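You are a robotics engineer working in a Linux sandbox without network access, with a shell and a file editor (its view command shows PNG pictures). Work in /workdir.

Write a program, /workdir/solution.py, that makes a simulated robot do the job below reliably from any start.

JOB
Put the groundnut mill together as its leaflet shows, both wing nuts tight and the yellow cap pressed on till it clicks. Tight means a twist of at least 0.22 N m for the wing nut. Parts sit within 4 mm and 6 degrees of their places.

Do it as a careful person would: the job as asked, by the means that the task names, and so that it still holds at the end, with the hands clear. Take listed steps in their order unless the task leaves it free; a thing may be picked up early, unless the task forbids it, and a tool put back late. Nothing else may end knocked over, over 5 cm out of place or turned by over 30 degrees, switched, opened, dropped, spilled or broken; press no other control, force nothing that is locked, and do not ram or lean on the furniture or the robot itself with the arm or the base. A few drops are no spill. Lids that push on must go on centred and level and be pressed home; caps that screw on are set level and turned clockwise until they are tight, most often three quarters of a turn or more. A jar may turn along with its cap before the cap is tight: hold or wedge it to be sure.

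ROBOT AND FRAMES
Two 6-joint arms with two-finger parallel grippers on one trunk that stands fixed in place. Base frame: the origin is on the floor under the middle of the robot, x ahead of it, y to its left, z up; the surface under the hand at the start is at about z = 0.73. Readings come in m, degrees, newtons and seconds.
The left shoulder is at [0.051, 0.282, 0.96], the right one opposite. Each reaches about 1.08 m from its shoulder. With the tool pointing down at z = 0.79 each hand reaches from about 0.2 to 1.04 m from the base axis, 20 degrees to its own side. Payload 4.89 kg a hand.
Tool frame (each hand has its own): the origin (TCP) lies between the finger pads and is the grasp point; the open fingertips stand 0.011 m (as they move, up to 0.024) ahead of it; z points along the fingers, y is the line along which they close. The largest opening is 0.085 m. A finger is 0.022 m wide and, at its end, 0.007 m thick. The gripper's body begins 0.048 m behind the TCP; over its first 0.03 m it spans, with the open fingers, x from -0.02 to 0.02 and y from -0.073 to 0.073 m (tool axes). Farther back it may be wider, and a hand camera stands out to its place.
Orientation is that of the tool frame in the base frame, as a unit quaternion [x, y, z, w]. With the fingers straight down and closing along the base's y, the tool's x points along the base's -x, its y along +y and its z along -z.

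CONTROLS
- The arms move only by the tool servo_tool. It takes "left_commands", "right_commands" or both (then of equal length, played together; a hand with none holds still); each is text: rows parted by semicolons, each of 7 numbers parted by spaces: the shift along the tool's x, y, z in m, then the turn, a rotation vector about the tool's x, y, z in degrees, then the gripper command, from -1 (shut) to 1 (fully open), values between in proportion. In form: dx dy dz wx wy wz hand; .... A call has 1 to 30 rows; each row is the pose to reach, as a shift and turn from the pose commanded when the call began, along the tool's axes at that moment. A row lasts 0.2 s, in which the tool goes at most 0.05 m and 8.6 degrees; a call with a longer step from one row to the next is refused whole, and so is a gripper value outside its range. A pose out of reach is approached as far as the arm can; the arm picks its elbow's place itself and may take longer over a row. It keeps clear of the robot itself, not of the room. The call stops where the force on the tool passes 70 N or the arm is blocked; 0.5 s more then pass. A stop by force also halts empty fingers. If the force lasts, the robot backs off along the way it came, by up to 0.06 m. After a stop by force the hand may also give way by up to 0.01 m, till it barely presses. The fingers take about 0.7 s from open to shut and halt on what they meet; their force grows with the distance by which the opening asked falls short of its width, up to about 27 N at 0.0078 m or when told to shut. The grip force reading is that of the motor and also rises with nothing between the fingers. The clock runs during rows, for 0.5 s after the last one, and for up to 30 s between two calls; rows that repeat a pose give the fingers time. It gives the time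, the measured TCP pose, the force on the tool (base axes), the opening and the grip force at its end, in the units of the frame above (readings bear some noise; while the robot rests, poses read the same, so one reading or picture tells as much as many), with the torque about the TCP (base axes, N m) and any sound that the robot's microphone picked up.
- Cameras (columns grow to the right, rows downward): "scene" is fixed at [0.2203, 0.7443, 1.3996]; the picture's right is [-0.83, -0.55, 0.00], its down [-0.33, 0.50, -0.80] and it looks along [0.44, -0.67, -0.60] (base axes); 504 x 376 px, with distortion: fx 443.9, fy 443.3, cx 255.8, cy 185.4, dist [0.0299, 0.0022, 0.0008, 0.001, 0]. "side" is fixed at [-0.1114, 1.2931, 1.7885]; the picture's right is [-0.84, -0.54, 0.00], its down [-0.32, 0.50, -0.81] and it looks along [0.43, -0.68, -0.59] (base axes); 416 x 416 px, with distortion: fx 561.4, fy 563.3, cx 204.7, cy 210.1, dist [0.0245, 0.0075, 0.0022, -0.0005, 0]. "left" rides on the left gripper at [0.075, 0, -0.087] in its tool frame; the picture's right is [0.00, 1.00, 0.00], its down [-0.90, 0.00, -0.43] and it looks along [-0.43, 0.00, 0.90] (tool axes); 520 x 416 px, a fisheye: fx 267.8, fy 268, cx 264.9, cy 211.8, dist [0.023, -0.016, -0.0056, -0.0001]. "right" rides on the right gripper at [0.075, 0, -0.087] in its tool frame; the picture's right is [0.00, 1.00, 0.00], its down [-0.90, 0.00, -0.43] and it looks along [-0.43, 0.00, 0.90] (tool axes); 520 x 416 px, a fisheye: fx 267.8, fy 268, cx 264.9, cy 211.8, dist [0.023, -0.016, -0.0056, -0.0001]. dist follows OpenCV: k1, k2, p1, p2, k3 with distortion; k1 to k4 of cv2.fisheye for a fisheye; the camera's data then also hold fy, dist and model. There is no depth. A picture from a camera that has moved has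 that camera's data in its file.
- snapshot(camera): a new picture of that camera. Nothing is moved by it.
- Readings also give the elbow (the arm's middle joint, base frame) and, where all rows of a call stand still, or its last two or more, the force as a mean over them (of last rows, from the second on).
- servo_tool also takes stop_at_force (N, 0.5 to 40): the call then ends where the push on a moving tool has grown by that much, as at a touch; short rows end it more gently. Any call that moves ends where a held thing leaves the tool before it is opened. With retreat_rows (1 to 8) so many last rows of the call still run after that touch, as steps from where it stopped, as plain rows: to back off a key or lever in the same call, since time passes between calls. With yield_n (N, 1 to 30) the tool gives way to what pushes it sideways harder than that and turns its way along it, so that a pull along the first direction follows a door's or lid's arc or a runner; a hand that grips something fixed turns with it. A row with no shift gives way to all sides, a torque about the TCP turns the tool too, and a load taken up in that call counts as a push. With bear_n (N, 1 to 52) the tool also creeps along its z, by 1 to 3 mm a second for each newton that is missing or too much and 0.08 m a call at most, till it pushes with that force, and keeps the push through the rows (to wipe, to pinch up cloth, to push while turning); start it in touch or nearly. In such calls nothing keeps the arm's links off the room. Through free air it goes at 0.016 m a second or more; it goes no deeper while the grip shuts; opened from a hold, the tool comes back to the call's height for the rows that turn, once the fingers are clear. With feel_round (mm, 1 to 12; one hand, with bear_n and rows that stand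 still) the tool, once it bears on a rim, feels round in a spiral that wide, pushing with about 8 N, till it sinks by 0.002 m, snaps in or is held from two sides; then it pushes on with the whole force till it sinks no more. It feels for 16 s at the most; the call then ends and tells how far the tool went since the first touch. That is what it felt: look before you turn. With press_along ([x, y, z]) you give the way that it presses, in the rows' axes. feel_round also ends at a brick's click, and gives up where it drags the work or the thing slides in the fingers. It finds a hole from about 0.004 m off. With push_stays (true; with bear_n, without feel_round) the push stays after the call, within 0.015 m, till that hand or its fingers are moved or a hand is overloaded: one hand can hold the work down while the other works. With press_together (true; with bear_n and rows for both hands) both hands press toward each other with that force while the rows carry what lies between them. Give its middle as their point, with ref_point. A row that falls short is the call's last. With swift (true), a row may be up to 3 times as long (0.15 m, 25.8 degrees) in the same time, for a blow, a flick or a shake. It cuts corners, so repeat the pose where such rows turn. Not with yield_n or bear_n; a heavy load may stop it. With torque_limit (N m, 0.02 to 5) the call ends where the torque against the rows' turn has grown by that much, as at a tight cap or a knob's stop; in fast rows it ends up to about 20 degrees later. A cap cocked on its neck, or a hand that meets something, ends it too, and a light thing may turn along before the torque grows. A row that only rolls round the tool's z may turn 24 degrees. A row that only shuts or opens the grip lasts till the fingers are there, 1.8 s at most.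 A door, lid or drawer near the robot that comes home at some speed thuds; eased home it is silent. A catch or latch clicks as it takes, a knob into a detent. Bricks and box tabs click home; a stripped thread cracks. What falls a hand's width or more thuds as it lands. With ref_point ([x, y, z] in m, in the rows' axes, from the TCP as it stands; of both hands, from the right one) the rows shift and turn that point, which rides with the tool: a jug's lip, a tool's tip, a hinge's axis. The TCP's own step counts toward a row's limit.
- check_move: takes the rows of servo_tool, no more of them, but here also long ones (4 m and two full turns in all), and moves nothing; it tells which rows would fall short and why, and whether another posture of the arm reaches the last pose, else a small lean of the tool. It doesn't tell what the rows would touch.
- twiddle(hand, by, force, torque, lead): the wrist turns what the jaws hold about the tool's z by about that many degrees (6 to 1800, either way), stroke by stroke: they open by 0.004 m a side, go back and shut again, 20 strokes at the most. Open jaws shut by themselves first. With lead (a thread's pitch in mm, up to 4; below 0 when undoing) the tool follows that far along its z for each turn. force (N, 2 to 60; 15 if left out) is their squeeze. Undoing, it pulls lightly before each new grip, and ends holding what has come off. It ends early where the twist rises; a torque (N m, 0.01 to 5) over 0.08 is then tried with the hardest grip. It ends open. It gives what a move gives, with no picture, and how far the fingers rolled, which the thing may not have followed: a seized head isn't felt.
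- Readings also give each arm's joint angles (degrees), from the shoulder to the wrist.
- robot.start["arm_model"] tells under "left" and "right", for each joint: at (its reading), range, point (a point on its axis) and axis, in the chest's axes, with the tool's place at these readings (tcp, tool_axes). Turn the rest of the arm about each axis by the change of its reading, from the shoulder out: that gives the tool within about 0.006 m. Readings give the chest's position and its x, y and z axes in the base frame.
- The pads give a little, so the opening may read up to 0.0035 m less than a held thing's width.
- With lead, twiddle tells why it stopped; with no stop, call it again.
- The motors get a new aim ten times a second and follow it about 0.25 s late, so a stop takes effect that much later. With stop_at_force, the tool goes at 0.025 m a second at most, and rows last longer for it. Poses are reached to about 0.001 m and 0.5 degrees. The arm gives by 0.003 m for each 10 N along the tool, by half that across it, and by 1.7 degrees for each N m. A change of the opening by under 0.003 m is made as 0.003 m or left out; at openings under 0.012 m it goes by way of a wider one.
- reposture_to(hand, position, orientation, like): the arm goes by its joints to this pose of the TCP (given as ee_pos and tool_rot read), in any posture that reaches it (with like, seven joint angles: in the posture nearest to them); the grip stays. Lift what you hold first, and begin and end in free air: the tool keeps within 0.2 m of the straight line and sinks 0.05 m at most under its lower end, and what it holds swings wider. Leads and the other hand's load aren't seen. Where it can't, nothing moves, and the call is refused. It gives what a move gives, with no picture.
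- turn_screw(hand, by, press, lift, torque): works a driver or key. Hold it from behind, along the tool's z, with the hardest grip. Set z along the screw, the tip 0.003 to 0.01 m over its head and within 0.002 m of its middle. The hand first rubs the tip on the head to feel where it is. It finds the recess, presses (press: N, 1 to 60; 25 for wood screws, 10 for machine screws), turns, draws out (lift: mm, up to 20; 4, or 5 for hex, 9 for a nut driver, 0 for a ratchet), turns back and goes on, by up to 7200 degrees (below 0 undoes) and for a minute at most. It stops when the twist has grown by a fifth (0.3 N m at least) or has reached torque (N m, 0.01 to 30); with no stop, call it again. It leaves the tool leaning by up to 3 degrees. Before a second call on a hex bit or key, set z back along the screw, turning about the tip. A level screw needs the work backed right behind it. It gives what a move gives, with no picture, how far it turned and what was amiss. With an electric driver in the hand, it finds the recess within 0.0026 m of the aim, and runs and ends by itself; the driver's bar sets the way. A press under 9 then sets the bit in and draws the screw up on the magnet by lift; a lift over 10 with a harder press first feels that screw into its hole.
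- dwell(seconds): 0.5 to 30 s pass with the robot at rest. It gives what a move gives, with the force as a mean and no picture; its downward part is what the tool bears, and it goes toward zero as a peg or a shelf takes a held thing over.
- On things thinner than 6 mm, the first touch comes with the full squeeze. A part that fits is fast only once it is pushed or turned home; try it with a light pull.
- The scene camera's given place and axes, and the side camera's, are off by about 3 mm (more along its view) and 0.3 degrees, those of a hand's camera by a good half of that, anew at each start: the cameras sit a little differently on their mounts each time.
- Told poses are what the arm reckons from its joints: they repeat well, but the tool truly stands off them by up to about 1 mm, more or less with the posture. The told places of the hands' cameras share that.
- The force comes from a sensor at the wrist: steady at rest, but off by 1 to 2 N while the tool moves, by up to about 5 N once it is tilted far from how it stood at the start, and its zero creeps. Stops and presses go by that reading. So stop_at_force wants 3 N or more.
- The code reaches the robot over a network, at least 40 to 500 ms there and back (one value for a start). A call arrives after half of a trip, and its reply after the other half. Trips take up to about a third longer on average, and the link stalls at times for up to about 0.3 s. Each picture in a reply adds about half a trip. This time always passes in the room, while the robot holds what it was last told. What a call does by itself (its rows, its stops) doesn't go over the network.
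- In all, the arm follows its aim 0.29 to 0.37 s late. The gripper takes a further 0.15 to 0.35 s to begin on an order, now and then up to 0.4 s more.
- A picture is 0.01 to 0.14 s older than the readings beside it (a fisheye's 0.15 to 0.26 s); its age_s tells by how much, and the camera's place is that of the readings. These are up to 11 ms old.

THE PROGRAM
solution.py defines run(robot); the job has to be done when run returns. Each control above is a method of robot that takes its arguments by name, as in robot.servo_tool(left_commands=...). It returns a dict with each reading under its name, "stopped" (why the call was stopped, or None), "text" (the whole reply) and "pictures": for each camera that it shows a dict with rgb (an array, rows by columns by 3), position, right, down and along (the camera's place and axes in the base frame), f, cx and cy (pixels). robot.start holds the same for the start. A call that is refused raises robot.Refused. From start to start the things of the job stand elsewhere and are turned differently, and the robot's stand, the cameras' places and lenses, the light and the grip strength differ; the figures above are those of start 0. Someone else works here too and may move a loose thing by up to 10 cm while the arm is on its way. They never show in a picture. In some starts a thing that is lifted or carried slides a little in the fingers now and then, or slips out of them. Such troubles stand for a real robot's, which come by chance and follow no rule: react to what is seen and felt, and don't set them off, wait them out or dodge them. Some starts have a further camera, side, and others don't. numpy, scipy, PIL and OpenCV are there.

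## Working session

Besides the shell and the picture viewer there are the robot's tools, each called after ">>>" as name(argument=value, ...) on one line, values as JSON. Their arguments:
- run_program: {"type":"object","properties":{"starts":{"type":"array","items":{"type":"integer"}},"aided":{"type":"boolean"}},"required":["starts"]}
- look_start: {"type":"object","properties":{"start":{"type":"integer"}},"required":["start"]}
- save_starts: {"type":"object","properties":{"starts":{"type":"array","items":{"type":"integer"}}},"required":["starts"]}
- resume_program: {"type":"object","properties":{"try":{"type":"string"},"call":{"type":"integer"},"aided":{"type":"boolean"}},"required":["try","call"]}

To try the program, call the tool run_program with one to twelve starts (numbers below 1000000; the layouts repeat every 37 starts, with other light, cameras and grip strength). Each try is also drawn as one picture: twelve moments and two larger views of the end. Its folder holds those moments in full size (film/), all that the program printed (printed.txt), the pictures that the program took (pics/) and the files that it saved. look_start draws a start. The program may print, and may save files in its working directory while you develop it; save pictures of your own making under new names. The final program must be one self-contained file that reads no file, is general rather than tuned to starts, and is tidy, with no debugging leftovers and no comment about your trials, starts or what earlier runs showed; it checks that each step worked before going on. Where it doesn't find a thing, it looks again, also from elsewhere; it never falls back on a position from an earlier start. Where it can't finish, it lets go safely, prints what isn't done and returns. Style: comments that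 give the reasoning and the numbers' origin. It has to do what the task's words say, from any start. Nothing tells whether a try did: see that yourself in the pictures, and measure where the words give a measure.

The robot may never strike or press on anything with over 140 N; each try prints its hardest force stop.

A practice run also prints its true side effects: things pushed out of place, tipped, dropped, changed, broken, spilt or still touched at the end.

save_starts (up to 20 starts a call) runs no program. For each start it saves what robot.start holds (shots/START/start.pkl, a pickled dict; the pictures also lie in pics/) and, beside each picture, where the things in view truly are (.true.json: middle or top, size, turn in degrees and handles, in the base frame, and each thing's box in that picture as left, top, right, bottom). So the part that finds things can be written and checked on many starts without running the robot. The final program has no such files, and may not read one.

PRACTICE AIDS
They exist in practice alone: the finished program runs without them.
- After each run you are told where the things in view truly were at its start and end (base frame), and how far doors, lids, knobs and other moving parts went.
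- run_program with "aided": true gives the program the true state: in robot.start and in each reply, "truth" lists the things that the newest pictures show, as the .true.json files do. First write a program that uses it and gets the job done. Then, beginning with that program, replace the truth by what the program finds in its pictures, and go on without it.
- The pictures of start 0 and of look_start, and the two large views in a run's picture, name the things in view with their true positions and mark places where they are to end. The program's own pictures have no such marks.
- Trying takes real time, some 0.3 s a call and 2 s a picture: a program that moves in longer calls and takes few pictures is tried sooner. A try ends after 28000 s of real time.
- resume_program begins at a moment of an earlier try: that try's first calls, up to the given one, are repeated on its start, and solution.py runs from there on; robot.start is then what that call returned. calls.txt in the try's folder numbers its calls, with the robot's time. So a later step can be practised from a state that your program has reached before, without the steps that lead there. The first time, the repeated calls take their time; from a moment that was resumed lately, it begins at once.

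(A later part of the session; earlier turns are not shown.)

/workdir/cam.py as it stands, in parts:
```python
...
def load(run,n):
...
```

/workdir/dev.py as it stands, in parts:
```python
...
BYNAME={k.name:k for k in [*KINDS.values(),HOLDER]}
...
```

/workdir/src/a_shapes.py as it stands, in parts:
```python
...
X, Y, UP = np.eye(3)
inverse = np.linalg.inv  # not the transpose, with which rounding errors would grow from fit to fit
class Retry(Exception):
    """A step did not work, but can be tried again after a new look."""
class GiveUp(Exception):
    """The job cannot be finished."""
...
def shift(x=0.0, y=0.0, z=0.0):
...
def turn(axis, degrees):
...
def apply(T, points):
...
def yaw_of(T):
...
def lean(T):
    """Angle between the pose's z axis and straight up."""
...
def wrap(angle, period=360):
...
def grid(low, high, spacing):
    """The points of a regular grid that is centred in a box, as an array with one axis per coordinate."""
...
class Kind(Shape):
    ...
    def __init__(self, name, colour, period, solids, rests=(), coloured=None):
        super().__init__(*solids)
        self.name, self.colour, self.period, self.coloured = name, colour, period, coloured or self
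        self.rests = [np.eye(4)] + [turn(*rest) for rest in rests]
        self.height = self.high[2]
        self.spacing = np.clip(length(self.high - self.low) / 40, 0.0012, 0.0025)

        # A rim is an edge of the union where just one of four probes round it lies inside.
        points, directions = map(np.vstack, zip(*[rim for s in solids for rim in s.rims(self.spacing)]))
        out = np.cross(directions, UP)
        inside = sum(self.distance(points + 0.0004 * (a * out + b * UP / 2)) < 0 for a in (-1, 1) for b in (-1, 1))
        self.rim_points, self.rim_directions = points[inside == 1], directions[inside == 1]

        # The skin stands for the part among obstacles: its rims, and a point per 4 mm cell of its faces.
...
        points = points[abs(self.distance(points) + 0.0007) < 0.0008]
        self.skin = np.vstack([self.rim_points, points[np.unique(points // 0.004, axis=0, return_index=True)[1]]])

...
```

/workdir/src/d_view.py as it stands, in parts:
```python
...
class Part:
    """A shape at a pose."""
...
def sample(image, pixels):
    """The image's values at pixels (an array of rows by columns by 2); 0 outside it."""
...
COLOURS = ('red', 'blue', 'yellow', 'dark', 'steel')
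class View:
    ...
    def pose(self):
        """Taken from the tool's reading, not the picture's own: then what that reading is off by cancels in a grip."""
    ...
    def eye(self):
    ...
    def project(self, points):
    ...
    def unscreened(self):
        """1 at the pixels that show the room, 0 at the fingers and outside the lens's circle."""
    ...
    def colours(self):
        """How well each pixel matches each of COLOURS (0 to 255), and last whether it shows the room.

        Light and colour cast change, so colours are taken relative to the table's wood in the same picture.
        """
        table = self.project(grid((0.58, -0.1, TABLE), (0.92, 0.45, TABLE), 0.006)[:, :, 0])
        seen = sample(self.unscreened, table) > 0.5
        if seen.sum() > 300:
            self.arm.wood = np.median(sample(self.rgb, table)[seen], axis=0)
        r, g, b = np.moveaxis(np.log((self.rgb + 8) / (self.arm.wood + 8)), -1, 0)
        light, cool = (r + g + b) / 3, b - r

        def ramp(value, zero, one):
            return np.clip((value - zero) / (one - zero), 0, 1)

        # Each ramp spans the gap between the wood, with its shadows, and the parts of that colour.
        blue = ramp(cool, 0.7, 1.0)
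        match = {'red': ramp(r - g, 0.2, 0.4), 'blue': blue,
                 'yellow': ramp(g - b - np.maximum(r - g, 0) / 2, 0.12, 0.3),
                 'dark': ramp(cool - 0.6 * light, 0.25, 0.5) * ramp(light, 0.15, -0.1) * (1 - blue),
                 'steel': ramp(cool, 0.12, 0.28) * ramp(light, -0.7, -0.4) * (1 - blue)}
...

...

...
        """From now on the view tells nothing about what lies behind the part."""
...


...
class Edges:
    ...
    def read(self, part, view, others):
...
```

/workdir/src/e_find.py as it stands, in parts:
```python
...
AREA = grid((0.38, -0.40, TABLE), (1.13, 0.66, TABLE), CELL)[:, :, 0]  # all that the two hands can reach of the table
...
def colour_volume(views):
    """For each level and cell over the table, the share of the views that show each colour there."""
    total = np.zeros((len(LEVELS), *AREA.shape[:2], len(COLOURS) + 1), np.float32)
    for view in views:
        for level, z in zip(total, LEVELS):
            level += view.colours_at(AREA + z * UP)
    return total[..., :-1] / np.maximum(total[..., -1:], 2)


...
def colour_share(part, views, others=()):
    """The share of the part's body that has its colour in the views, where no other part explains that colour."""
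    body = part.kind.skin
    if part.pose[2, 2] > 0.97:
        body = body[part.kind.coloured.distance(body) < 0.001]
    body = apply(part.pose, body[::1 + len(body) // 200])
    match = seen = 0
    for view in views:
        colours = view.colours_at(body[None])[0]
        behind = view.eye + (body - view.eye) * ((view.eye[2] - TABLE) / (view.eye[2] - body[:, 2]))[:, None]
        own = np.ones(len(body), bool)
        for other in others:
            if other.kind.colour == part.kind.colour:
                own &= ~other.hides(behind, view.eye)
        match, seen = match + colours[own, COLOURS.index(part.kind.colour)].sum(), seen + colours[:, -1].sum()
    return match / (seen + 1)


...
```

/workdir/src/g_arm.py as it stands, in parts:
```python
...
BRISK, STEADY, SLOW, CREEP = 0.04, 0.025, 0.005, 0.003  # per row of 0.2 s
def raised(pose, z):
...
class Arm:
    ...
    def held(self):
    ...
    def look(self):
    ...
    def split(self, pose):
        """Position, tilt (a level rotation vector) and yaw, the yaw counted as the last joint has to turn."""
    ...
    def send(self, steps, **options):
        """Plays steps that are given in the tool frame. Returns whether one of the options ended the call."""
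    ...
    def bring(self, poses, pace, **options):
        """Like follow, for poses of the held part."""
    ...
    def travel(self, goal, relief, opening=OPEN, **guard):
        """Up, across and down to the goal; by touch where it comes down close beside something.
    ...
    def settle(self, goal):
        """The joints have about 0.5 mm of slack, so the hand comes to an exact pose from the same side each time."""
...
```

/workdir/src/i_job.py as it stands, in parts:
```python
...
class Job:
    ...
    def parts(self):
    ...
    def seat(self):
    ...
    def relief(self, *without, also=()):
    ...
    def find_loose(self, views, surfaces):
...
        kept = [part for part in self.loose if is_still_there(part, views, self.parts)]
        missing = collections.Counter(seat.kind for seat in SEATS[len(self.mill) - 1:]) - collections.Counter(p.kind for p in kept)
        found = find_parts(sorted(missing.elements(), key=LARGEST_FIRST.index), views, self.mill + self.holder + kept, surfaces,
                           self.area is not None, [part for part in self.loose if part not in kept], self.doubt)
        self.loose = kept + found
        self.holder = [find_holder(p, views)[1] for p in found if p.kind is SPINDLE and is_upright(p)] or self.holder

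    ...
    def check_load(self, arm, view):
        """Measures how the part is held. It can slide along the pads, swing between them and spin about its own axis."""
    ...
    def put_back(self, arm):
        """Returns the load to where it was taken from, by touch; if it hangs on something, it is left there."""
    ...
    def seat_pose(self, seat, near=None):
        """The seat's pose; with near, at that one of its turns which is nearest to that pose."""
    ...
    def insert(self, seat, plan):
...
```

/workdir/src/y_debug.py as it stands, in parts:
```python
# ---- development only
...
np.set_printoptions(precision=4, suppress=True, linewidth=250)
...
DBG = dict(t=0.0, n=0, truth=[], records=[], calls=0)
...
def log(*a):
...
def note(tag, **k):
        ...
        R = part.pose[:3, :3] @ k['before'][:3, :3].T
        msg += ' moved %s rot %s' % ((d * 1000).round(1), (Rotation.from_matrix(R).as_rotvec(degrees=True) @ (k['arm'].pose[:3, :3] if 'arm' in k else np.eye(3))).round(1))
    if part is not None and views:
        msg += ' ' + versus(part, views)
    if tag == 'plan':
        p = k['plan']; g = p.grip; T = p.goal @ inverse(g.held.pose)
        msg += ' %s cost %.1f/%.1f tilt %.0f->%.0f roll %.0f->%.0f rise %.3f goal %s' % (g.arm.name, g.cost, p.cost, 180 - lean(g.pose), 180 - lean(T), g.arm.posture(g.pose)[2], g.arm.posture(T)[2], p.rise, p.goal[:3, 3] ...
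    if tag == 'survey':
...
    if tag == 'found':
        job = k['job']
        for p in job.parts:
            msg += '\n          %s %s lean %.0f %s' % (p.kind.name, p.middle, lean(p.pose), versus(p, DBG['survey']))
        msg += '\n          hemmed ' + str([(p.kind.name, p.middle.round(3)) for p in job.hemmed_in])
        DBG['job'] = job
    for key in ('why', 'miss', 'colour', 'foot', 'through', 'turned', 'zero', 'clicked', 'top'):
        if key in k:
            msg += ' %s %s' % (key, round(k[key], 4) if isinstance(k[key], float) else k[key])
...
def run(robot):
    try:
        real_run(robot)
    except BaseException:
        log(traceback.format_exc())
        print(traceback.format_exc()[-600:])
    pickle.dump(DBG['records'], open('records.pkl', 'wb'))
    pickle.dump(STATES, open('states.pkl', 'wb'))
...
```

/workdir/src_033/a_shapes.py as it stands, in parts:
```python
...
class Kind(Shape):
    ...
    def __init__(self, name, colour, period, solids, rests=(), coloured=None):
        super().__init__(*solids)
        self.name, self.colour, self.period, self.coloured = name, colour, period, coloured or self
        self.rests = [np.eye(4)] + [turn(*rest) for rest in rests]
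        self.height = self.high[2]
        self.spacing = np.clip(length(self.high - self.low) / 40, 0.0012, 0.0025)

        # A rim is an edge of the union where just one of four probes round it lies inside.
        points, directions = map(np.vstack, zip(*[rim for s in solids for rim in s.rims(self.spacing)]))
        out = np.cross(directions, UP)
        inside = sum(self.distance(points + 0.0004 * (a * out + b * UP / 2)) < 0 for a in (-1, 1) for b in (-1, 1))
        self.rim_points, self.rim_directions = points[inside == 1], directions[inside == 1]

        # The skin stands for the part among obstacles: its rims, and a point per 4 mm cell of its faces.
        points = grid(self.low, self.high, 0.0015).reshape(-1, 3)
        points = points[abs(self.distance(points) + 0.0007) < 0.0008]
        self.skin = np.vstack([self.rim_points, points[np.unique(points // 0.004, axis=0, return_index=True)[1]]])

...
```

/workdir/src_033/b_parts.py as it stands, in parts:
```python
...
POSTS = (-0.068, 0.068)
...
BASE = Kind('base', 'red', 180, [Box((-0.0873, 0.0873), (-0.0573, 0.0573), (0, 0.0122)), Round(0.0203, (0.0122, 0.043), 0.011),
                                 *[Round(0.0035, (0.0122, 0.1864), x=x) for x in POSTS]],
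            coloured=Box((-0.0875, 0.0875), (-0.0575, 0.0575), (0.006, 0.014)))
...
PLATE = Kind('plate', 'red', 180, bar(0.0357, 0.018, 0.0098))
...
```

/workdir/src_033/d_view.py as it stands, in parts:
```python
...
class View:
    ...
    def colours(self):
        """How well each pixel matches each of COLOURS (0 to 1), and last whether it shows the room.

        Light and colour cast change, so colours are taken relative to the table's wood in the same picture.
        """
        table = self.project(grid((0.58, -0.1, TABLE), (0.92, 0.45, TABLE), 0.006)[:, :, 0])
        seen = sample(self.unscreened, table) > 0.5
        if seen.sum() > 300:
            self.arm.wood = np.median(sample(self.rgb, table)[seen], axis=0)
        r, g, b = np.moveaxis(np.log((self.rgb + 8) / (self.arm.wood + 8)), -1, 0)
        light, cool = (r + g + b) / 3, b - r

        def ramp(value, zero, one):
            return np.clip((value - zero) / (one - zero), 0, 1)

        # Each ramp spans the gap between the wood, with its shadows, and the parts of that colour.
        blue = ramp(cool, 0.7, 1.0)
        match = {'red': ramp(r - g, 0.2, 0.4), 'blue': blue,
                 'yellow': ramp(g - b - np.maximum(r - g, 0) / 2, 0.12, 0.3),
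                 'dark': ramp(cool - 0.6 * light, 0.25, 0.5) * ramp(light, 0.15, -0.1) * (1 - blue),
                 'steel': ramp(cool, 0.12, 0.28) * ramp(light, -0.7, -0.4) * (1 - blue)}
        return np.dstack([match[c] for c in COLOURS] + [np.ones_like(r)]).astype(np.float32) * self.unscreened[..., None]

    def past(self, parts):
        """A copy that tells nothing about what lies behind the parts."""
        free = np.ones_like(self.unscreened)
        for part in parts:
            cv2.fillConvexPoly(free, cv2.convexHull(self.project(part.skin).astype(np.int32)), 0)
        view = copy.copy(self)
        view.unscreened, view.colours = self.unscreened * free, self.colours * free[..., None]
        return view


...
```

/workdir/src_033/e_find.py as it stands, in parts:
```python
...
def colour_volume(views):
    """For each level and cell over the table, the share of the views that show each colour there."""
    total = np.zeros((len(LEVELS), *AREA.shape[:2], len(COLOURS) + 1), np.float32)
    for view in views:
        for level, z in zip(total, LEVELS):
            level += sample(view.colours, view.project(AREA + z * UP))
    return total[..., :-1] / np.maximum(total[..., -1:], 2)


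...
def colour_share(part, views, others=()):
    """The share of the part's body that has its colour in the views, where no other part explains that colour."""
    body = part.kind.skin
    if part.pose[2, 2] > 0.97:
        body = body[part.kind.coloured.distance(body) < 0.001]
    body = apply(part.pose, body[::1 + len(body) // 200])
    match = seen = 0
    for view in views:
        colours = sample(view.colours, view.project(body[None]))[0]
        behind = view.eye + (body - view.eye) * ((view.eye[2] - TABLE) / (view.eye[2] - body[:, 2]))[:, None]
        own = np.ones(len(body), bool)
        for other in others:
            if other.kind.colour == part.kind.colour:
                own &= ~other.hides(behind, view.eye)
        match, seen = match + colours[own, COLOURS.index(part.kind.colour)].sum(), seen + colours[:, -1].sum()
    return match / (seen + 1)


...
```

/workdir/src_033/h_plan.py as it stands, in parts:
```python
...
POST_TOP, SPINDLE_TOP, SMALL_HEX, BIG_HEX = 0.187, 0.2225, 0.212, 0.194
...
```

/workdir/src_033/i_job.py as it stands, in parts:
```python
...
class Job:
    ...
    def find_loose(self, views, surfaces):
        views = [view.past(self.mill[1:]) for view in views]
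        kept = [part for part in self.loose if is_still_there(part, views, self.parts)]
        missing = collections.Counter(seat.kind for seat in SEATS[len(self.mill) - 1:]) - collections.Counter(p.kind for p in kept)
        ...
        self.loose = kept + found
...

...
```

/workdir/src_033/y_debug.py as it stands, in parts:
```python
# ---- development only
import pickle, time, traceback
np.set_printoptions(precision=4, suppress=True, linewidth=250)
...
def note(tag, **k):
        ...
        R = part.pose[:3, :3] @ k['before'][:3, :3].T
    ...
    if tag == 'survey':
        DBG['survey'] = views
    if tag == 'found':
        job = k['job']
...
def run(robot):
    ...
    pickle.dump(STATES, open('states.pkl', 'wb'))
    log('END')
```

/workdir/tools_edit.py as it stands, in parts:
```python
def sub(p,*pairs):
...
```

```bash
cd /workdir && cat > e1.py <<'E'
from tools_edit import sub
sub('a_shapes.py',
("""        points = grid(self.low, self.high, 0.0015).reshape(-1, 3)
""","""        points = np.vstack([grid(s.low, s.high, 0.0015).reshape(-1, 3) for s in solids])
"""))
sub('d_view.py',
('''"""How well each pixel matches each of COLOURS (0 to 1), and last''','''"""How well each pixel matches each of COLOURS (0 to 255), and last'''),
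("""        return np.dstack([match[c] for c in COLOURS] + [np.ones_like(r)]).astype(np.float32) * self.unscreened[..., None]

    def past(self, parts):
        \"\"\"A copy that tells nothing about what lies behind the parts.\"\"\"
        free = np.ones_like(self.unscreened)
        for part in parts:
            cv2.fillConvexPoly(free, cv2.convexHull(self.project(part.skin).astype(np.int32)), 0)
        view = copy.copy(self)
        view.unscreened, view.colours = self.unscreened * free, self.colours * free[..., None]
        return view
""","""        return np.dstack([np.rint(255 * m * self.unscreened).astype(np.uint8) for m in (*map(match.get, COLOURS), 1)])

    def colours_at(self, points):
        return sample(self.colours, self.project(points)) / np.float32(255)

    def screen(self, part):
        \"\"\"From now on the view tells nothing about what lies behind the part.\"\"\"
        cv2.fillConvexPoly(self.unscreened, cv2.convexHull(self.project(part.skin).astype(np.int32)), 0)
        self.colours[self.unscreened == 0] = 0
"""))
sub('e_find.py',
("sample(view.colours, view.project(AREA + z * UP))","view.colours_at(AREA + z * UP)"),
("sample(view.colours, view.project(body[None]))[0]","view.colours_at(body[None])[0]"))
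sub('i_job.py',
("""        views = [view.past(self.mill[1:]) for view in views]
""","""        for view, part in itertools.product(views, self.mill[1:]):
            view.screen(part)
"""))
sub('y_debug.py',
("""        DBG['survey'] = views
""","""        DBG['survey'] = [types.SimpleNamespace(truth=v.truth) for v in views]
"""),
("import pickle, time, traceback","import pickle, resource, time, traceback, types"),
("    log('END')","    log('END', resource.getrusage(0).ru_maxrss // 1024, 'MB')"))
E
python3 e1.py && grep -n "past(\|\.colours\b" src/*.py | cut -c1-140; sed -i 's/views2=\[v.past(\[\]) for v in views\]/views2=views/; s/job_at(run,55)/job_at(run,sorted(pickle.load(open(f"runs\/{run}\/states.pkl","rb")))[1])/; s/^found=find_parts(\[SPINDLE.*//' t_mem.py && python3 t_mem.py; python3 - <<'E'
import sys; sys.path.insert(0,'/workdir')
import dev,glob
new={k:len(v.skin) for k,v in dev.BYNAME.items()}
g={'note':lambda *a,**k:0}; exec(''.join(open(f).read() for f in sorted(glob.glob('/workdir/src_033/[ab]*.py'))),g)
print({k.name:(len(k.skin),new[k.name]) for k in g.values() if isinstance(k,g['Kind'])})
E
```

```text
src/d_view.py:109:        return sample(self.colours, self.project(points)) / np.float32(255)
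src/d_view.py:114:        self.colours[self.unscreened == 0] = 0
import                 now 86 peak 95 MB  cpu 1.1
views                  now 151 peak 150 MB  cpu 1.3
stereo                 now 192 peak 242 MB  cpu 6.8
base                   now 196 peak 242 MB  cpu 9.3
past                   now 196 peak 242 MB  cpu 9.3
found                  now 236 peak 242 MB  cpu 26.6
hemmed                 now 237 peak 242 MB  cpu 28.1
staging                now 238 peak 242 MB  cpu 28.8
{'base': (5399, 4303), 'pan': (2467, 2467), 'bush': (598, 598), 'spindle': (748, 764), 'burr': (816, 816), 'worm': (605, 605), 'spacer': (480, 480), 'plate': (1382, 1382), 'hopper': (1499, 1479), 'bridge': (1046, 1046), 'wing nut': (332, 332), 'crank': (896, 896), 'cap': (282, 282), 'holder': (3027, 3955)}
```

```bash
cd /workdir && python3 lg.py 035 370 958 980 | cut -c1-170; python3 lg.py 035 370 1100 1190 'PLAN|LOAD|TARGET|RETRY|STEP|LOWERED|MILL| \. .* w 0.07' | cut -c1-170; cat > t_bar.py <<'E'
import glob,re,collections
for d in sorted(glob.glob('runs/02[5-9]_*')+glob.glob('runs/03[3-9]_*')+glob.glob('runs/04*')):
    try: L=open(d+'/log.txt').read().split('\n')
    except OSError: continue
    out=[];cur=None
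    for l in L:
        m=re.match(r' *\S+ PLAN (plate|bridge).*tilt (\d+)->(\d+)',l)
        if m: cur=(m[1],m[3])
        m=re.match(r' *\S+ LOAD (plate|bridge) \[ *\S+ +\S+ +(\S+?) *\].*tilt (\d+)/(\S+)',l)
        if m and float(m[2])<0.93: out.append('%s%s:%s'%(m[1][0],cur[1],m[3]))
    if any(int(o.split(':')[1])>1 for o in out): print(d[5:],' '.join(out))
    for o in out: collections.Counter
    globals().setdefault('A',[]).extend(out)
c=collections.Counter((o.split(':')[0],int(o.split(':')[1])>2) for o in A); print(sorted(c.items()))
E
python3 t_bar.py
```

```text
 960.8 . 375 l 25 [0.7545 0.1445 0.9848] roll 81.1 tilt 30.3 w 0.0720 F [-0.9, -0.6, -3.2] tw -0.00
 962.3 . 376 l 3 [0.7548 0.1447 0.9813] roll 81.1 tilt 29.7 w 0.0720 F [-1.0, -0.6, -3.0] tw -0.02
 962.3 LOAD plate [0.756 0.1469 0.9663] sup 0.48 moved [-0.3 -0.1 -0.5] rot [-0. -0.5 -0.] ERR [-0. -0.1 0.3] yaw 0.4 tilt 0/0.2 why 0.48 [121]
 962.3 TARGET base [0.7556 0.1476 0.8232] sup 0.42 moved [-0.4 0.4 0.] rot [0. 0. 0.2] ERR [-0.4 -0.4 0.2] yaw 0.4 tilt 0/0.0 [121]
 965.3 . 378 l 6 [0.7552 0.1451 0.9818] roll 81.0 tilt 29.7 w 0.0720 F [-0.7, -0.7, -2.6] tw -0.02
 969.5 . 379 l 16 [0.7547 0.1446 0.942] roll 80.4 tilt 29.5 w 0.0720 F [-1.3, -0.6, -2.5] tw -0.02 [S]
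 971.2 . 380 l 6 [0.7556 0.1456 0.9365] roll 80.4 tilt 29.4 w 0.0716 F [1.0, -0.4, -3.5] tw -0.10 [S] ['F']
 973.1 . 381 l 4 [0.7548 0.1456 0.9325] roll 81.5 tilt 29.6 w 0.0716 F [1.7, 1.3, 2.4] tw -0.37 [S]
 973.1 LOAD plate [0.7559 0.1476 0.9173] sup 0.12 moved [0.2 0. 0.1] rot [1.1 -5.3 0.7] ERR [-0.1 0.6 0.3] yaw -0.1 tilt 5/5.5 why 0.44 [122]
 978.8 . 383 l 20 [0.7557 0.1461 0.9801] roll 79.8 tilt 24.1 w 0.0716 F [-0.8, -0.7, -3.6] tw 0.00 [S]
 978.8 LOAD plate [0.7567 0.1477 0.9647] sup 0.12 moved [-0.9 -0.3 0.5] rot [0.3 -0. 0.6] ERR [0.7 0.7 0.7] yaw 0.8 tilt 18/0.1 why 0.15 [123]
 978.8 RETRY why the plate has shifted in the fingers
 978.8 STEP 384 recover 7 plate
1112.7 MILL base [0.7555 0.1473 0.8232] sup 0.39 moved [-0.5 0.1 0.] rot [0. 0. -0.2] ERR [0.5 0.3 0.2] yaw -0.1 tilt 0/0.0 [134, 136, 132, 138]
1112.7 STEP 448 advance 7 plate
1112.7 PLAN plate [0.6384 0.1496 0.7355] right cost 2.8/6.3 tilt 30->30 roll 31->31 rise 0.047 goal [0.7555 0.1473 0.808]
1135.3 MILL base [0.7551 0.1473 0.8232] sup 0.36 moved [-0.4 -0. 0.] rot [0. 0. -0.2] ERR [0.1 0.3 0.2] yaw -0.3 tilt 0/0.0 [150, 151]
1135.3 PLAN plate [0.6384 0.1496 0.7355] right cost 2.9/6.4 tilt 30->30 roll 31->31 rise 0.047 goal [0.7551 0.1473 0.808]
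1152.8 . 459 r 4 [0.6372 0.1475 0.7507] roll 27.6 tilt 29.9 w 0.0720 F [-1.8, 1.4, -0.2] tw -0.02
1154.7 . 460 r 4 [0.638 0.1468 0.7622] roll 27.7 tilt 29.9 w 0.0720 F [-2.7, 1.7, -3.4] tw 0.01
1160.5 . 461 r 24 [0.7538 0.145 0.9849] roll 30.8 tilt 30.1 w 0.0720 F [-2.9, 1.5, -3.7] tw 0.01
1162.0 . 462 r 3 [0.7544 0.1454 0.9819] roll 30.8 tilt 30.1 w 0.0720 F [-3.0, 1.5, -3.1] tw -0.02
1162.0 LOAD plate [0.7554 0.1472 0.9672] sup 0.50 moved [-0.4 0.1 -0.3] rot [0.1 -0.2 0.1] ERR [0.4 0.2 0.2] yaw 0.7 tilt 0/0.4 why 0.50 [153]
1162.0 TARGET base [0.7551 0.1466 0.8232] sup 0.39 moved [-0.1 -0.7 0.] rot [0. 0. 0.3] ERR [0.1 -0.4 0.2] yaw 0.0 tilt 0/0.0 [153]
1164.9 . 464 r 6 [0.7543 0.146 0.9804] roll 30.8 tilt 29.6 w 0.0720 F [-1.8, 1.2, -3.7] tw 0.01
1168.8 . 465 r 15 [0.754 0.1457 0.9416] roll 30.9 tilt 29.6 w 0.0720 F [-2.9, 2.0, -4.0] tw -0.02 [S]
1171.0 . 466 r 6 [0.7542 0.146 0.9307] roll 31.2 tilt 29.5 w 0.0720 F [-2.6, 1.7, -1.8] tw -0.01 [S] ['F']
1171.0 LOAD plate [0.755 0.1474 0.916] sup 0.17 moved [0.2 -0. -0.2] rot [-0.6 6.1 0.8] ERR [-0. 0.4 0.] yaw 0.8 tilt 7/6.3 why 0.48 [154]
1176.6 . 468 r 20 [0.7535 0.1445 0.9817] roll 30.5 tilt 35.7 w 0.0720 F [-3.1, 2.3, -4.2] tw -0.00 [S]
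1176.6 LOAD plate [0.7553 0.1472 0.9673] sup 0.48 moved [0. -0. -0.] rot [0.1 0.1 0.1] ERR [0.3 0.2 0.3] yaw 0.4 tilt 0/0.1 why 0.48 [155]
1176.6 TARGET base [0.755 0.1461 0.8232] sup 0.39 moved [-0.2 -1.2 0.] rot [0. 0. 0.3] ERR [-0. -0.9 0.2] yaw 0.0 tilt 0/0.0 [155]
1179.5 . 470 r 6 [0.7533 0.1445 0.9801] roll 31.0 tilt 35.8 w 0.0720 F [-3.5, 2.2, -3.9] tw -0.02
1186.7 . 471 r 15 [0.7529 0.1449 0.9416] roll 31.0 tilt 35.8 w 0.0720 F [-3.0, 1.4, -3.5] tw -0.01 [S]
1188.4 . 472 r 6 [0.7532 0.145 0.9356] roll 30.4 tilt 36.2 w 0.0716 F [-2.6, 1.6, -4.7] tw -0.04 [S] ['F']
027_start7 p30:0 b15:2
028_start17 p30:0 b0:3
028_start9 p30:6 p30:1
029_start22 p30:8 p30:1 b0:0
029_start26 p30:2 b0:0
033_start14 p30:5 p30:6 p30:5 p30:3 b15:1
033_start24 p30:0 b0:3 b0:0
033_start28 p30:2 b0:0
033_start30 p30:1 b0:4 b0:0
033_start31 p30:1 b0:2
033_start35 p30:2 b0:0
035_start370 p30:7 p30:5 p30:7 p30:7 p30:2 b0:2
035_start372 p30:6 p30:4 p30:1 b0:1
035_start381 p30:3 b0:0
[(('b0', False), 22), (('b0', True), 3), (('b15', False), 5), (('p30', False), 29), (('p30', True), 13)]
```

```bash
cd /workdir && cat > p_bar.py <<'E'
METHODS = {'A': None, 'B': (0.001, 0.6, 3, 27), 'C': (0.0015, 1.0, 6, 54)}
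rng = np.random.default_rng(1)
TRIALS = [(m, o) for o in [(0.0008 * np.cos(a), 0.0008 * np.sin(a), rng.choice([-0.4, 0.4])) for a in rng.uniform(0, 6.28, 14)] for m in METHODS]
RESULT = collections.defaultdict(list)


def wiggle(arm, goal, z0, z1, r, yaw, circles, rows, seat):
    s = np.linspace(0, 1, rows + 1)[1:]
    return arm.bring([shift(r * np.cos(2 * np.pi * circles * t), r * np.sin(2 * np.pi * circles * t), z0 + (z1 - z0) * t - seat.z) @ goal
                      @ turn(UP, yaw * np.sin(2 * np.pi * circles * 2 / 3 * t)) for t in s], STEADY, stop_at_force=20)


def insert(self, seat, plan):
    arm, above = plan.grip.arm, seat.entries[0] + 0.008 - seat.z
    arm.travel(raised(self.seat_pose(seat, plan.goal), above) @ inverse(arm.load.pose), self.relief())
    self.setbacks = 0
    while TRIALS:
        view = arm.look()
        self.check_load(arm, view)
        base = Part(BASE, self.mill[0].pose)
        tb = [t for t in view.truth if t['name'] == 'mill base'][0]
        method, (dx, dy, dyaw) = TRIALS.pop(0)
        goal = self.seat_pose(seat, plan.goal)
        goal = shift(*tb['centre'][:2], goal[2, 3]) @ turn(UP, yaw_of(goal))
        goal = goal @ shift(dx, dy) @ turn(UP, dyaw)
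        arm.settle(raised(goal, above) @ inverse(arm.load.pose))
        arm.bring([raised(goal, POST_TOP + 0.004 - seat.z)], CREEP, stop_at_force=4)
        if METHODS[method]:
            wiggle(arm, goal, POST_TOP + 0.001, POST_TOP - 0.004, *METHODS[method], seat)
        arm.bring([raised(goal, POST_TOP - 0.007 - seat.z)], CREEP, stop_at_force=9)
        view = arm.look()
        t = [t for t in view.truth if t['name'] == 'grinding plate'][0]
        RESULT[method].append(t['tilt'])
        log('TRIAL', method, 'off %.1f %.1f %.1f' % (dx * 1000, dy * 1000, dyaw), 'tilt', t['tilt'], 'foot %.4f' % arm.foot, 'tw %.2f' % arm.twist, 'base', tb['centre'], tb['yaw'])
        self.check_load(arm, view)
        level = arm.foot - seat.z + POSTS[1] * np.sin(np.radians(lean(arm.held.pose)))
        arm.bring([raised(goal, min(level, above)), raised(goal, above)], CREEP, stop_at_force=12)
        if abs(lean(arm.pose) - lean(plan.grip.pose)) > 12:
            raise Retry('regrip')
    print(dict(RESULT))
    raise GiveUp('test ends')


def recover(self):
    for arm in self.arms:
        if arm.load:
            self.put_back(arm)


Job.insert, Job.recover = insert, recover
E
python3 build.py resume 035_start370 274 patch p_bar.py
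```

```text
2221 lines
```

>>> resume_program(try="runs/035_start370", call=274, aided=true)

```text
start 370: the program ran to its end; ended at 1661 s after 349 calls; force stops 0; side effects: none; picture: runs/036_start370/film.png
truly, at the start (base frame, m): mill base middle [0.756, 0.148, 0.823], turned -89.0 degrees; paste pan middle [0.822, 0.354, 0.747], turned -29.0 degrees; spindle bush middle [0.891, 0.162, 0.748], turned 90.0 degrees; mill spindle middle [0.81, -0.058, 0.843], turned -95.0 degrees; grinding burr middle [0.559, 0.392, 0.737], turned -104.0 degrees; feed worm middle [0.512, 0.303, 0.75], turned -180.0 degrees; post spacer middle [0.504, -0.05, 0.762], turned -5.0 degrees; post spacer middle [0.775, -0.16, 0.762], turned -173.0 degrees; post spacer middle [0.915, -0.046, 0.762], turned -109.0 degrees; post spacer middle [0.707, -0.099, 0.762], turned 104.0 degrees; grinding plate middle [0.637, 0.149, 0.736], turned -89.0 degrees; mill hopper middle [0.668, 0.352, 0.76], turned -89.0 degrees; mill bridge middle [0.539, 0.077, 0.736], turned 72.0 degrees; mill crank middle [0.596, -0.092, 0.759], turned 1.0 degrees; wing nut middle [0.908, 0.077, 0.739], turned -84.0 degrees; wing nut middle [0.521, -0.146, 0.739], turned 160.0 degrees
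truly, at the end (base frame, m): mill base middle [0.755, 0.149, 0.823], turned -88.0 degrees; paste pan middle [0.756, 0.149, 0.761], turned -42.0 degrees; spindle bush middle [0.755, 0.149, 0.767], turned 88.0 degrees; mill spindle middle [0.755, 0.149, 0.852], turned -88.0 degrees; grinding burr middle [0.755, 0.149, 0.798], turned -87.0 degrees; feed worm middle [0.755, 0.149, 0.826], turned 149.0 degrees; post spacer middle [0.757, 0.081, 0.776], turned 8.0 degrees; post spacer middle [0.775, -0.16, 0.762], turned -173.0 degrees; post spacer middle [0.915, -0.046, 0.762], turned -109.0 degrees; post spacer middle [0.753, 0.218, 0.776], turned 140.0 degrees; grinding plate middle [0.755, 0.149, 0.815], turned -88.0 degrees; mill hopper middle [0.668, 0.352, 0.76], turned -89.0 degrees; mill bridge middle [0.539, 0.077, 0.736], turned 72.0 degrees; mill crank middle [0.596, -0.092, 0.759], turned 1.0 degrees; wing nut middle [0.908, 0.077, 0.739], turned -84.0 degrees; wing nut middle [0.521, -0.146, 0.739], turned 160.0 degrees
Trying again: the plate has shifted in the fingers.
Trying again: the plate has shifted in the fingers.
Trying again: regrip.
Trying again: regrip.
Trying again: regrip.
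Trying again: regrip.
Trying again: regrip.
Trying again: regrip.
Trying again: regrip.
Trying again: the left hand met something.
Trying again: the plate is not to be seen.
Trying again: the plate is not to be seen.
Trying again: the plate is not to be seen.
Trying again: the plate is not to be seen.
Trying again: the plate is not to be seen.
Trying again: the plate is not to be seen.
Not done, because the plate is not to be seen. Still to mount: plate, hopper, spacer, spacer, bridge, wing nut, wing nut, crank, cap
```

```bash
cd /workdir && python3 lg.py 036 370 0 3000 'TRIAL|RETRY|PLAN' | cut -c1-150; grep -n "met something" -B12 runs/036_start370/log.txt | cut -c1-190 | head -40
```

```text
 717.2 PLAN plate [0.6369 0.1488 0.7356] left cost 2.0/5.5 tilt 30->30 roll -51->-51 rise 0.047 goal [0.7561 0.1474 0.808]
 748.0 TRIAL A off -0.8 -0.1 -0.4 tilt 0 foot 0.1795 tw 0.05 base [0.756, 0.148, 0.823] -89.0
 767.3 TRIAL B off -0.8 -0.1 -0.4 tilt 2 foot 0.1803 tw 0.37 base [0.756, 0.148, 0.823] -89.0
 772.4 RETRY why the plate has shifted in the fingers
 794.3 PLAN plate [0.6376 0.149 0.7355] left cost 2.2/5.6 tilt 30->30 roll -95->-99 rise 0.047 goal [0.7561 0.1474 0.808]
 800.0 PLAN plate [0.6379 0.1488 0.7355] left cost 2.5/6.0 tilt 30->30 roll -46->-51 rise 0.047 goal [0.7561 0.1474 0.808]
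 841.3 TRIAL C off -0.8 -0.1 -0.4 tilt 3 foot 0.1822 tw 0.95 base [0.756, 0.148, 0.823] -89.0
 846.1 RETRY why the plate has shifted in the fingers
 868.0 PLAN plate [0.6383 0.1485 0.7355] left cost 2.3/5.7 tilt 30->30 roll -46->-51 rise 0.047 goal [0.7561 0.1474 0.808]
 896.0 TRIAL A off 0.8 -0.2 -0.4 tilt 5 foot 0.1810 tw 0.24 base [0.756, 0.148, 0.823] -89.0
 915.2 TRIAL B off 0.8 -0.2 -0.4 tilt 6 foot 0.1828 tw 0.24 base [0.756, 0.148, 0.823] -89.0
 920.0 RETRY why regrip
 941.6 PLAN plate [0.6381 0.149 0.7355] left cost 2.2/5.7 tilt 30->30 roll -42->-51 rise 0.047 goal [0.7561 0.1474 0.808]
 981.4 TRIAL C off 0.8 -0.2 -0.4 tilt 5 foot 0.1826 tw 0.65 base [0.756, 0.148, 0.823] -89.0
 992.6 TRIAL A off 0.5 0.6 -0.4 tilt 3 foot 0.1809 tw 0.27 base [0.756, 0.148, 0.823] -89.0
 998.0 RETRY why regrip
1019.6 PLAN plate [0.6388 0.1492 0.7355] left cost 2.1/5.6 tilt 30->30 roll -41->-51 rise 0.047 goal [0.7561 0.1474 0.808]
1053.3 TRIAL B off 0.5 0.6 -0.4 tilt 2 foot 0.1802 tw 0.26 base [0.755, 0.148, 0.823] -88.0
1078.4 TRIAL C off 0.5 0.6 -0.4 tilt 1 foot 0.1807 tw 0.23 base [0.755, 0.148, 0.823] -88.0
1091.4 TRIAL A off 0.8 -0.3 -0.4 tilt 5 foot 0.1811 tw -0.14 base [0.755, 0.148, 0.823] -88.0
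1110.2 TRIAL B off 0.8 -0.3 -0.4 tilt 0 foot 0.1805 tw -0.25 base [0.755, 0.148, 0.823] -88.0
1135.3 TRIAL C off 0.8 -0.3 -0.4 tilt 2 foot 0.1805 tw -0.29 base [0.755, 0.148, 0.823] -88.0
1148.6 TRIAL A off -0.3 0.7 0.4 tilt 1 foot 0.1800 tw 0.01 base [0.755, 0.148, 0.823] -88.0
1153.6 RETRY why regrip
1175.2 PLAN plate [0.6388 0.1488 0.7355] left cost 2.3/5.7 tilt 30->30 roll -40->-51 rise 0.047 goal [0.7561 0.1474 0.808]
1208.5 TRIAL B off -0.3 0.7 0.4 tilt 1 foot 0.1806 tw 0.13 base [0.755, 0.148, 0.823] -88.0
1233.6 TRIAL C off -0.3 0.7 0.4 tilt 0 foot 0.1799 tw 0.48 base [0.755, 0.148, 0.823] -88.0
1246.8 TRIAL A off -0.7 0.4 -0.4 tilt 2 foot 0.1799 tw 0.00 base [0.754, 0.148, 0.823] -88.0
1266.0 TRIAL B off -0.7 0.4 -0.4 tilt 1 foot 0.1803 tw -0.02 base [0.754, 0.148, 0.823] -88.0
1291.1 TRIAL C off -0.7 0.4 -0.4 tilt 0 foot 0.1804 tw -0.05 base [0.754, 0.148, 0.823] -88.0
1304.1 TRIAL A off 0.4 -0.7 -0.4 tilt 3 foot 0.1791 tw 0.02 base [0.754, 0.148, 0.823] -88.0
1323.1 TRIAL B off 0.4 -0.7 -0.4 tilt 5 foot 0.1806 tw -0.18 base [0.754, 0.148, 0.823] -88.0
1348.3 TRIAL C off 0.4 -0.7 -0.4 tilt 5 foot 0.1807 tw -0.11 base [0.754, 0.148, 0.823] -88.0
1353.3 RETRY why regrip
1374.7 PLAN plate [0.6393 0.1479 0.7355] left cost 2.2/5.7 tilt 30->30 roll -40->-51 rise 0.047 goal [0.7561 0.1474 0.808]
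1402.1 TRIAL A off -0.7 0.4 -0.4 tilt 3 foot 0.1798 tw 0.03 base [0.754, 0.148, 0.823] -88.0
1421.3 TRIAL B off -0.7 0.4 -0.4 tilt 3 foot 0.1800 tw -0.28 base [0.754, 0.148, 0.823] -88.0
1426.7 RETRY why regrip
1448.3 PLAN plate [0.64 0.1467 0.7355] left cost 2.1/5.6 tilt 30->30 roll -39->-51 rise 0.047 goal [0.7561 0.1474 0.808]
1488.6 TRIAL C off -0.7 0.4 -0.4 tilt 4 foot 0.1801 tw 0.27 base [0.754, 0.148, 0.823] -88.0
1501.2 TRIAL A off -0.8 -0.2 0.4 tilt 3 foot 0.1859 tw 0.02 base [0.754, 0.148, 0.823] -87.0
1519.8 TRIAL B off -0.8 -0.2 0.4 tilt 3 foot 0.1810 tw -0.15 base [0.754, 0.148, 0.823] -87.0
1524.9 RETRY why regrip
1546.3 PLAN plate [0.641 0.1469 0.7355] left cost 2.1/5.6 tilt 30->30 roll -39->-51 rise 0.047 goal [0.7561 0.1474 0.808]
1585.7 TRIAL C off -0.8 -0.2 0.4 tilt 2 foot 0.1806 tw 0.25 base [0.754, 0.149, 0.823] -87.0
1598.8 TRIAL A off 0.8 0.1 -0.4 tilt 2 foot 0.1800 tw -0.00 base [0.754, 0.149, 0.823] -87.0
1618.2 TRIAL B off 0.8 0.1 -0.4 tilt 0 foot 0.1801 tw -0.07 base [0.754, 0.149, 0.823] -87.0
1643.4 TRIAL C off 0.8 0.1 -0.4 tilt 2 foot 0.1802 tw -0.21 base [0.754, 0.149, 0.823] -87.0
1646.8 RETRY why regrip
1652.9 RETRY why the left hand met something
1652.9 RETRY why the plate is not to be seen
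1652.9 RETRY why the plate is not to be seen
1652.9 RETRY why the plate is not to be seen
1652.9 RETRY why the plate is not to be seen
1652.9 RETRY why the plate is not to be seen
1652.9 RETRY why the plate is not to be seen
403-1636.1    . 613 l 30 [0.7545 0.1485 0.9382] roll -54.9 tilt 16.9 w 0.0712 F [0.9, -4.5, -2.7] tw 0.02 ['stop_at_force'] 
404-1642.1    . 614 l 26 [0.7554 0.1484 0.9352] roll -54.8 tilt 16.2 w 0.0712 F [-1.6, -5.8, -1.6] tw -0.20 ['stop_at_force'] 
405-1643.4    . 615 l 3 [0.7552 0.1485 0.9326] roll -55.0 tilt 16.4 w 0.0712 F [-2.2, -6.1, -0.5] tw -0.21 ['stop_at_force'] 
406-1643.4 TRIAL C off 0.8 0.1 -0.4 tilt 2 foot 0.1802 tw -0.21 base [0.754, 0.149, 0.823] -87.0
407-1643.4 LOAD plate [0.7541 0.1494 0.9159] sup 0.25 moved [-0.2 -0.   0.2] rot [ 0.1 -2.8 -0.4] ERR [ 0.1  0.4 -0.1] yaw -0.1 tilt 2/2.7 why 0.38 [157] cpu 15
408-1646.8    . 617 l 20 [0.7546 0.1527 0.9541] roll -56.3 tilt 13.5 w 0.0712 F [2.2, -0.3, -3.5] tw 0.15 ['stop_at_force'] ['F']
409-1646.8 RETRY  why regrip  cpu 15
410-1646.8 STEP 617 recover 7 plate
411-1648.3    . 618 l 5 [0.754  0.1542 0.9579] roll -56.4 tilt 13.3 w 0.0712 F [1.4, 3.1, -4.6] tw 0.10 ['stop_at_force'] ['F']
412-1649.7    . 619 l 30 [0.7542 0.1516 0.9523] roll -56.2 tilt 13.9 w 0.0712 F [2.8, -2.3, -3.2] tw 0.17 ['stop_at_force'] ['F']
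413-1651.6    . 620 l 4 [0.7542 0.1524 0.9527] roll -55.8 tilt 14.0 w 0.0850 F [0.5, 0.1, 0.4] tw 0.03 [] 
414-1652.9    . 621 l 3 [0.7543 0.1525 0.9774] roll -55.8 tilt 14.0 w 0.0850 F [0.7, -0.4, -0.4] tw 0.01 [] 
415:1652.9 RETRY  why the left hand met something  cpu 15
```

```bash
cd /workdir && cat > p_bar.py <<'E'
METHODS = {'A': None, 'D': (0.0015, 0.0002, 2.0), 'E': (0.001, 0.0003, 3.0)}
rng = np.random.default_rng(2)
TRIALS = [(m, o) for o in [(0.0009 * np.cos(a), 0.0009 * np.sin(a), rng.choice([-0.5, 0.5])) for a in rng.uniform(0, 6.28, 12)] for m in METHODS]
RESULT = collections.defaultdict(list)
REF = []
real_read = Arm.read


def read(self, reply):
    real_read(self, reply)
    self.force, self.moment = np.array(reply[f'{self.name}_force']), np.array(reply[f'{self.name}_moment'])


Arm.read = read


def ease(arm, goal, step, give, give_yaw):
    arm.send([np.eye(4)] * 3)
    force, moment = arm.force, arm.moment
    for _ in range(14):
        push, twist = (arm.force - force), (arm.moment - moment)
        log('EASE foot %.4f' % arm.foot, 'F', (push @ goal[:3, :3]).round(1), 'M', (twist @ goal[:3, :3]).round(2), 'at', (apply(inverse(goal), arm.held.pose[:3, 3])[:2] * 1000).round(1), 'yaw %.1f' % wrap(yaw_of(arm.held.pose) - yaw_of(goal), 180))
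        if arm.foot < POST_TOP - 0.0065:
            break
        about = shift(*arm.pose[:3, 3])
        move = shift(*(push * (give, give, 0) - step * UP)) @ about @ turn(UP, twist[2] * give_yaw) @ inverse(about)
        arm.send([inverse(arm.pose) @ move @ arm.pose] * 4)


def insert(self, seat, plan):
    arm, above = plan.grip.arm, seat.entries[0] + 0.008 - seat.z
    arm.travel(raised(self.seat_pose(seat, plan.goal), above) @ inverse(arm.load.pose), self.relief())
    self.setbacks = 0
    while TRIALS:
        view = arm.look()
        self.check_load(arm, view)
        method, (dx, dy, dyaw) = TRIALS.pop(0)
        ref = self.seat_pose(seat, plan.goal)
        if REF:
            ref = shift(*REF[-1][:2, 3], ref[2, 3]) @ turn(UP, yaw_of(ref) + wrap(yaw_of(REF[-1]) - yaw_of(ref), 180))
        goal = ref @ shift(dx, dy) @ turn(UP, dyaw)
        arm.settle(raised(goal, above) @ inverse(arm.load.pose))
        arm.bring([raised(goal, POST_TOP + 0.004 - seat.z)], CREEP, stop_at_force=4)
        if METHODS[method]:
            arm.bring([raised(goal, POST_TOP + 0.001 - seat.z)], CREEP)
            ease(arm, ref, *METHODS[method])
        else:
            arm.bring([raised(goal, POST_TOP - 0.007 - seat.z)], CREEP, stop_at_force=9)
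        view = arm.look()
        t = [t for t in view.truth if t['name'] == 'grinding plate'][0]
        tb = [t for t in view.truth if t['name'] == 'mill base'][0]
        RESULT[method].append(t['tilt'])
        log('TRIAL', method, 'off %.1f %.1f %.1f' % (dx * 1000, dy * 1000, dyaw), 'tilt', t['tilt'], 'foot %.4f' % arm.foot, 'tw %.2f' % arm.twist, 'base', tb['centre'], tb['yaw'])
        self.check_load(arm, view)
        if t['tilt'] <= 1 and METHODS[method]:
            REF.append(arm.held.pose)
        here = shift(*arm.held.pose[:2, 3], ref[2, 3]) @ turn(UP, yaw_of(arm.held.pose))
        level = arm.foot - seat.z + POSTS[1] * np.sin(np.radians(lean(arm.held.pose)))
        arm.bring([raised(here, min(level, above)), raised(here, above)], CREEP, stop_at_force=12)
        if abs(lean(arm.pose) - lean(plan.grip.pose)) > 12:
            raise Retry('regrip')
    print(dict(RESULT))
    raise GiveUp('test ends')


def recover(self):
    for arm in self.arms:
        if arm.load:
            self.put_back(arm)
    if not any(p.kind is PLATE for p in self.loose):
        print(dict(RESULT))
        raise GiveUp('lost')


Job.insert, Job.recover = insert, recover
E
python3 build.py resume 035_start370 274 patch p_bar.py
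```

```text
2246 lines
```

>>> resume_program(try="runs/035_start370", call=274, aided=true)

```text
start 370: the program ran to its end; ended at 1154 s after 218 calls; force stops 0; side effects: none; picture: runs/037_start370/film.png
truly, at the start (base frame, m): mill base middle [0.756, 0.148, 0.823], turned -89.0 degrees; paste pan middle [0.822, 0.354, 0.747], turned -29.0 degrees; spindle bush middle [0.891, 0.162, 0.748], turned 90.0 degrees; mill spindle middle [0.81, -0.058, 0.843], turned -95.0 degrees; grinding burr middle [0.559, 0.392, 0.737], turned -104.0 degrees; feed worm middle [0.512, 0.303, 0.75], turned -180.0 degrees; post spacer middle [0.504, -0.05, 0.762], turned -5.0 degrees; post spacer middle [0.775, -0.16, 0.762], turned -173.0 degrees; post spacer middle [0.915, -0.046, 0.762], turned -109.0 degrees; post spacer middle [0.707, -0.099, 0.762], turned 104.0 degrees; grinding plate middle [0.637, 0.149, 0.736], turned -89.0 degrees; mill hopper middle [0.668, 0.352, 0.76], turned -89.0 degrees; mill bridge middle [0.539, 0.077, 0.736], turned 72.0 degrees; mill crank middle [0.596, -0.092, 0.759], turned 1.0 degrees; wing nut middle [0.908, 0.077, 0.739], turned -84.0 degrees; wing nut middle [0.521, -0.146, 0.739], turned 160.0 degrees
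truly, at the end (base frame, m): mill base middle [0.754, 0.147, 0.823], turned -90.0 degrees; paste pan middle [0.755, 0.147, 0.761], turned -44.0 degrees; spindle bush middle [0.754, 0.147, 0.767], turned 86.0 degrees; mill spindle middle [0.754, 0.147, 0.852], turned -90.0 degrees; grinding burr middle [0.755, 0.147, 0.798], turned -88.0 degrees; feed worm middle [0.755, 0.147, 0.826], turned 148.0 degrees; post spacer middle [0.754, 0.079, 0.776], turned 6.0 degrees; post spacer middle [0.775, -0.16, 0.762], turned -173.0 degrees; post spacer middle [0.915, -0.046, 0.762], turned -109.0 degrees; post spacer middle [0.754, 0.215, 0.776], turned 139.0 degrees; grinding plate middle [0.761, 0.146, 0.912], turned -96.0 degrees; mill hopper middle [0.668, 0.352, 0.76], turned -89.0 degrees; mill bridge middle [0.539, 0.077, 0.736], turned 72.0 degrees; mill crank middle [0.596, -0.092, 0.759], turned 1.0 degrees; wing nut middle [0.908, 0.077, 0.739], turned -84.0 degrees; wing nut middle [0.521, -0.146, 0.739], turned 160.0 degrees
Trying again: regrip.
Trying again: regrip.
Trying again: the plate slipped out of the fingers.
{'A': [7, 1, 1, 1, 3, 8], 'D': [7, 1, 1, 1, 1], 'E': [2, 6, 2, 1, 3]}
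Not done, because lost. Still to mount: plate, hopper, spacer, spacer, bridge, wing nut, wing nut, crank, cap
```

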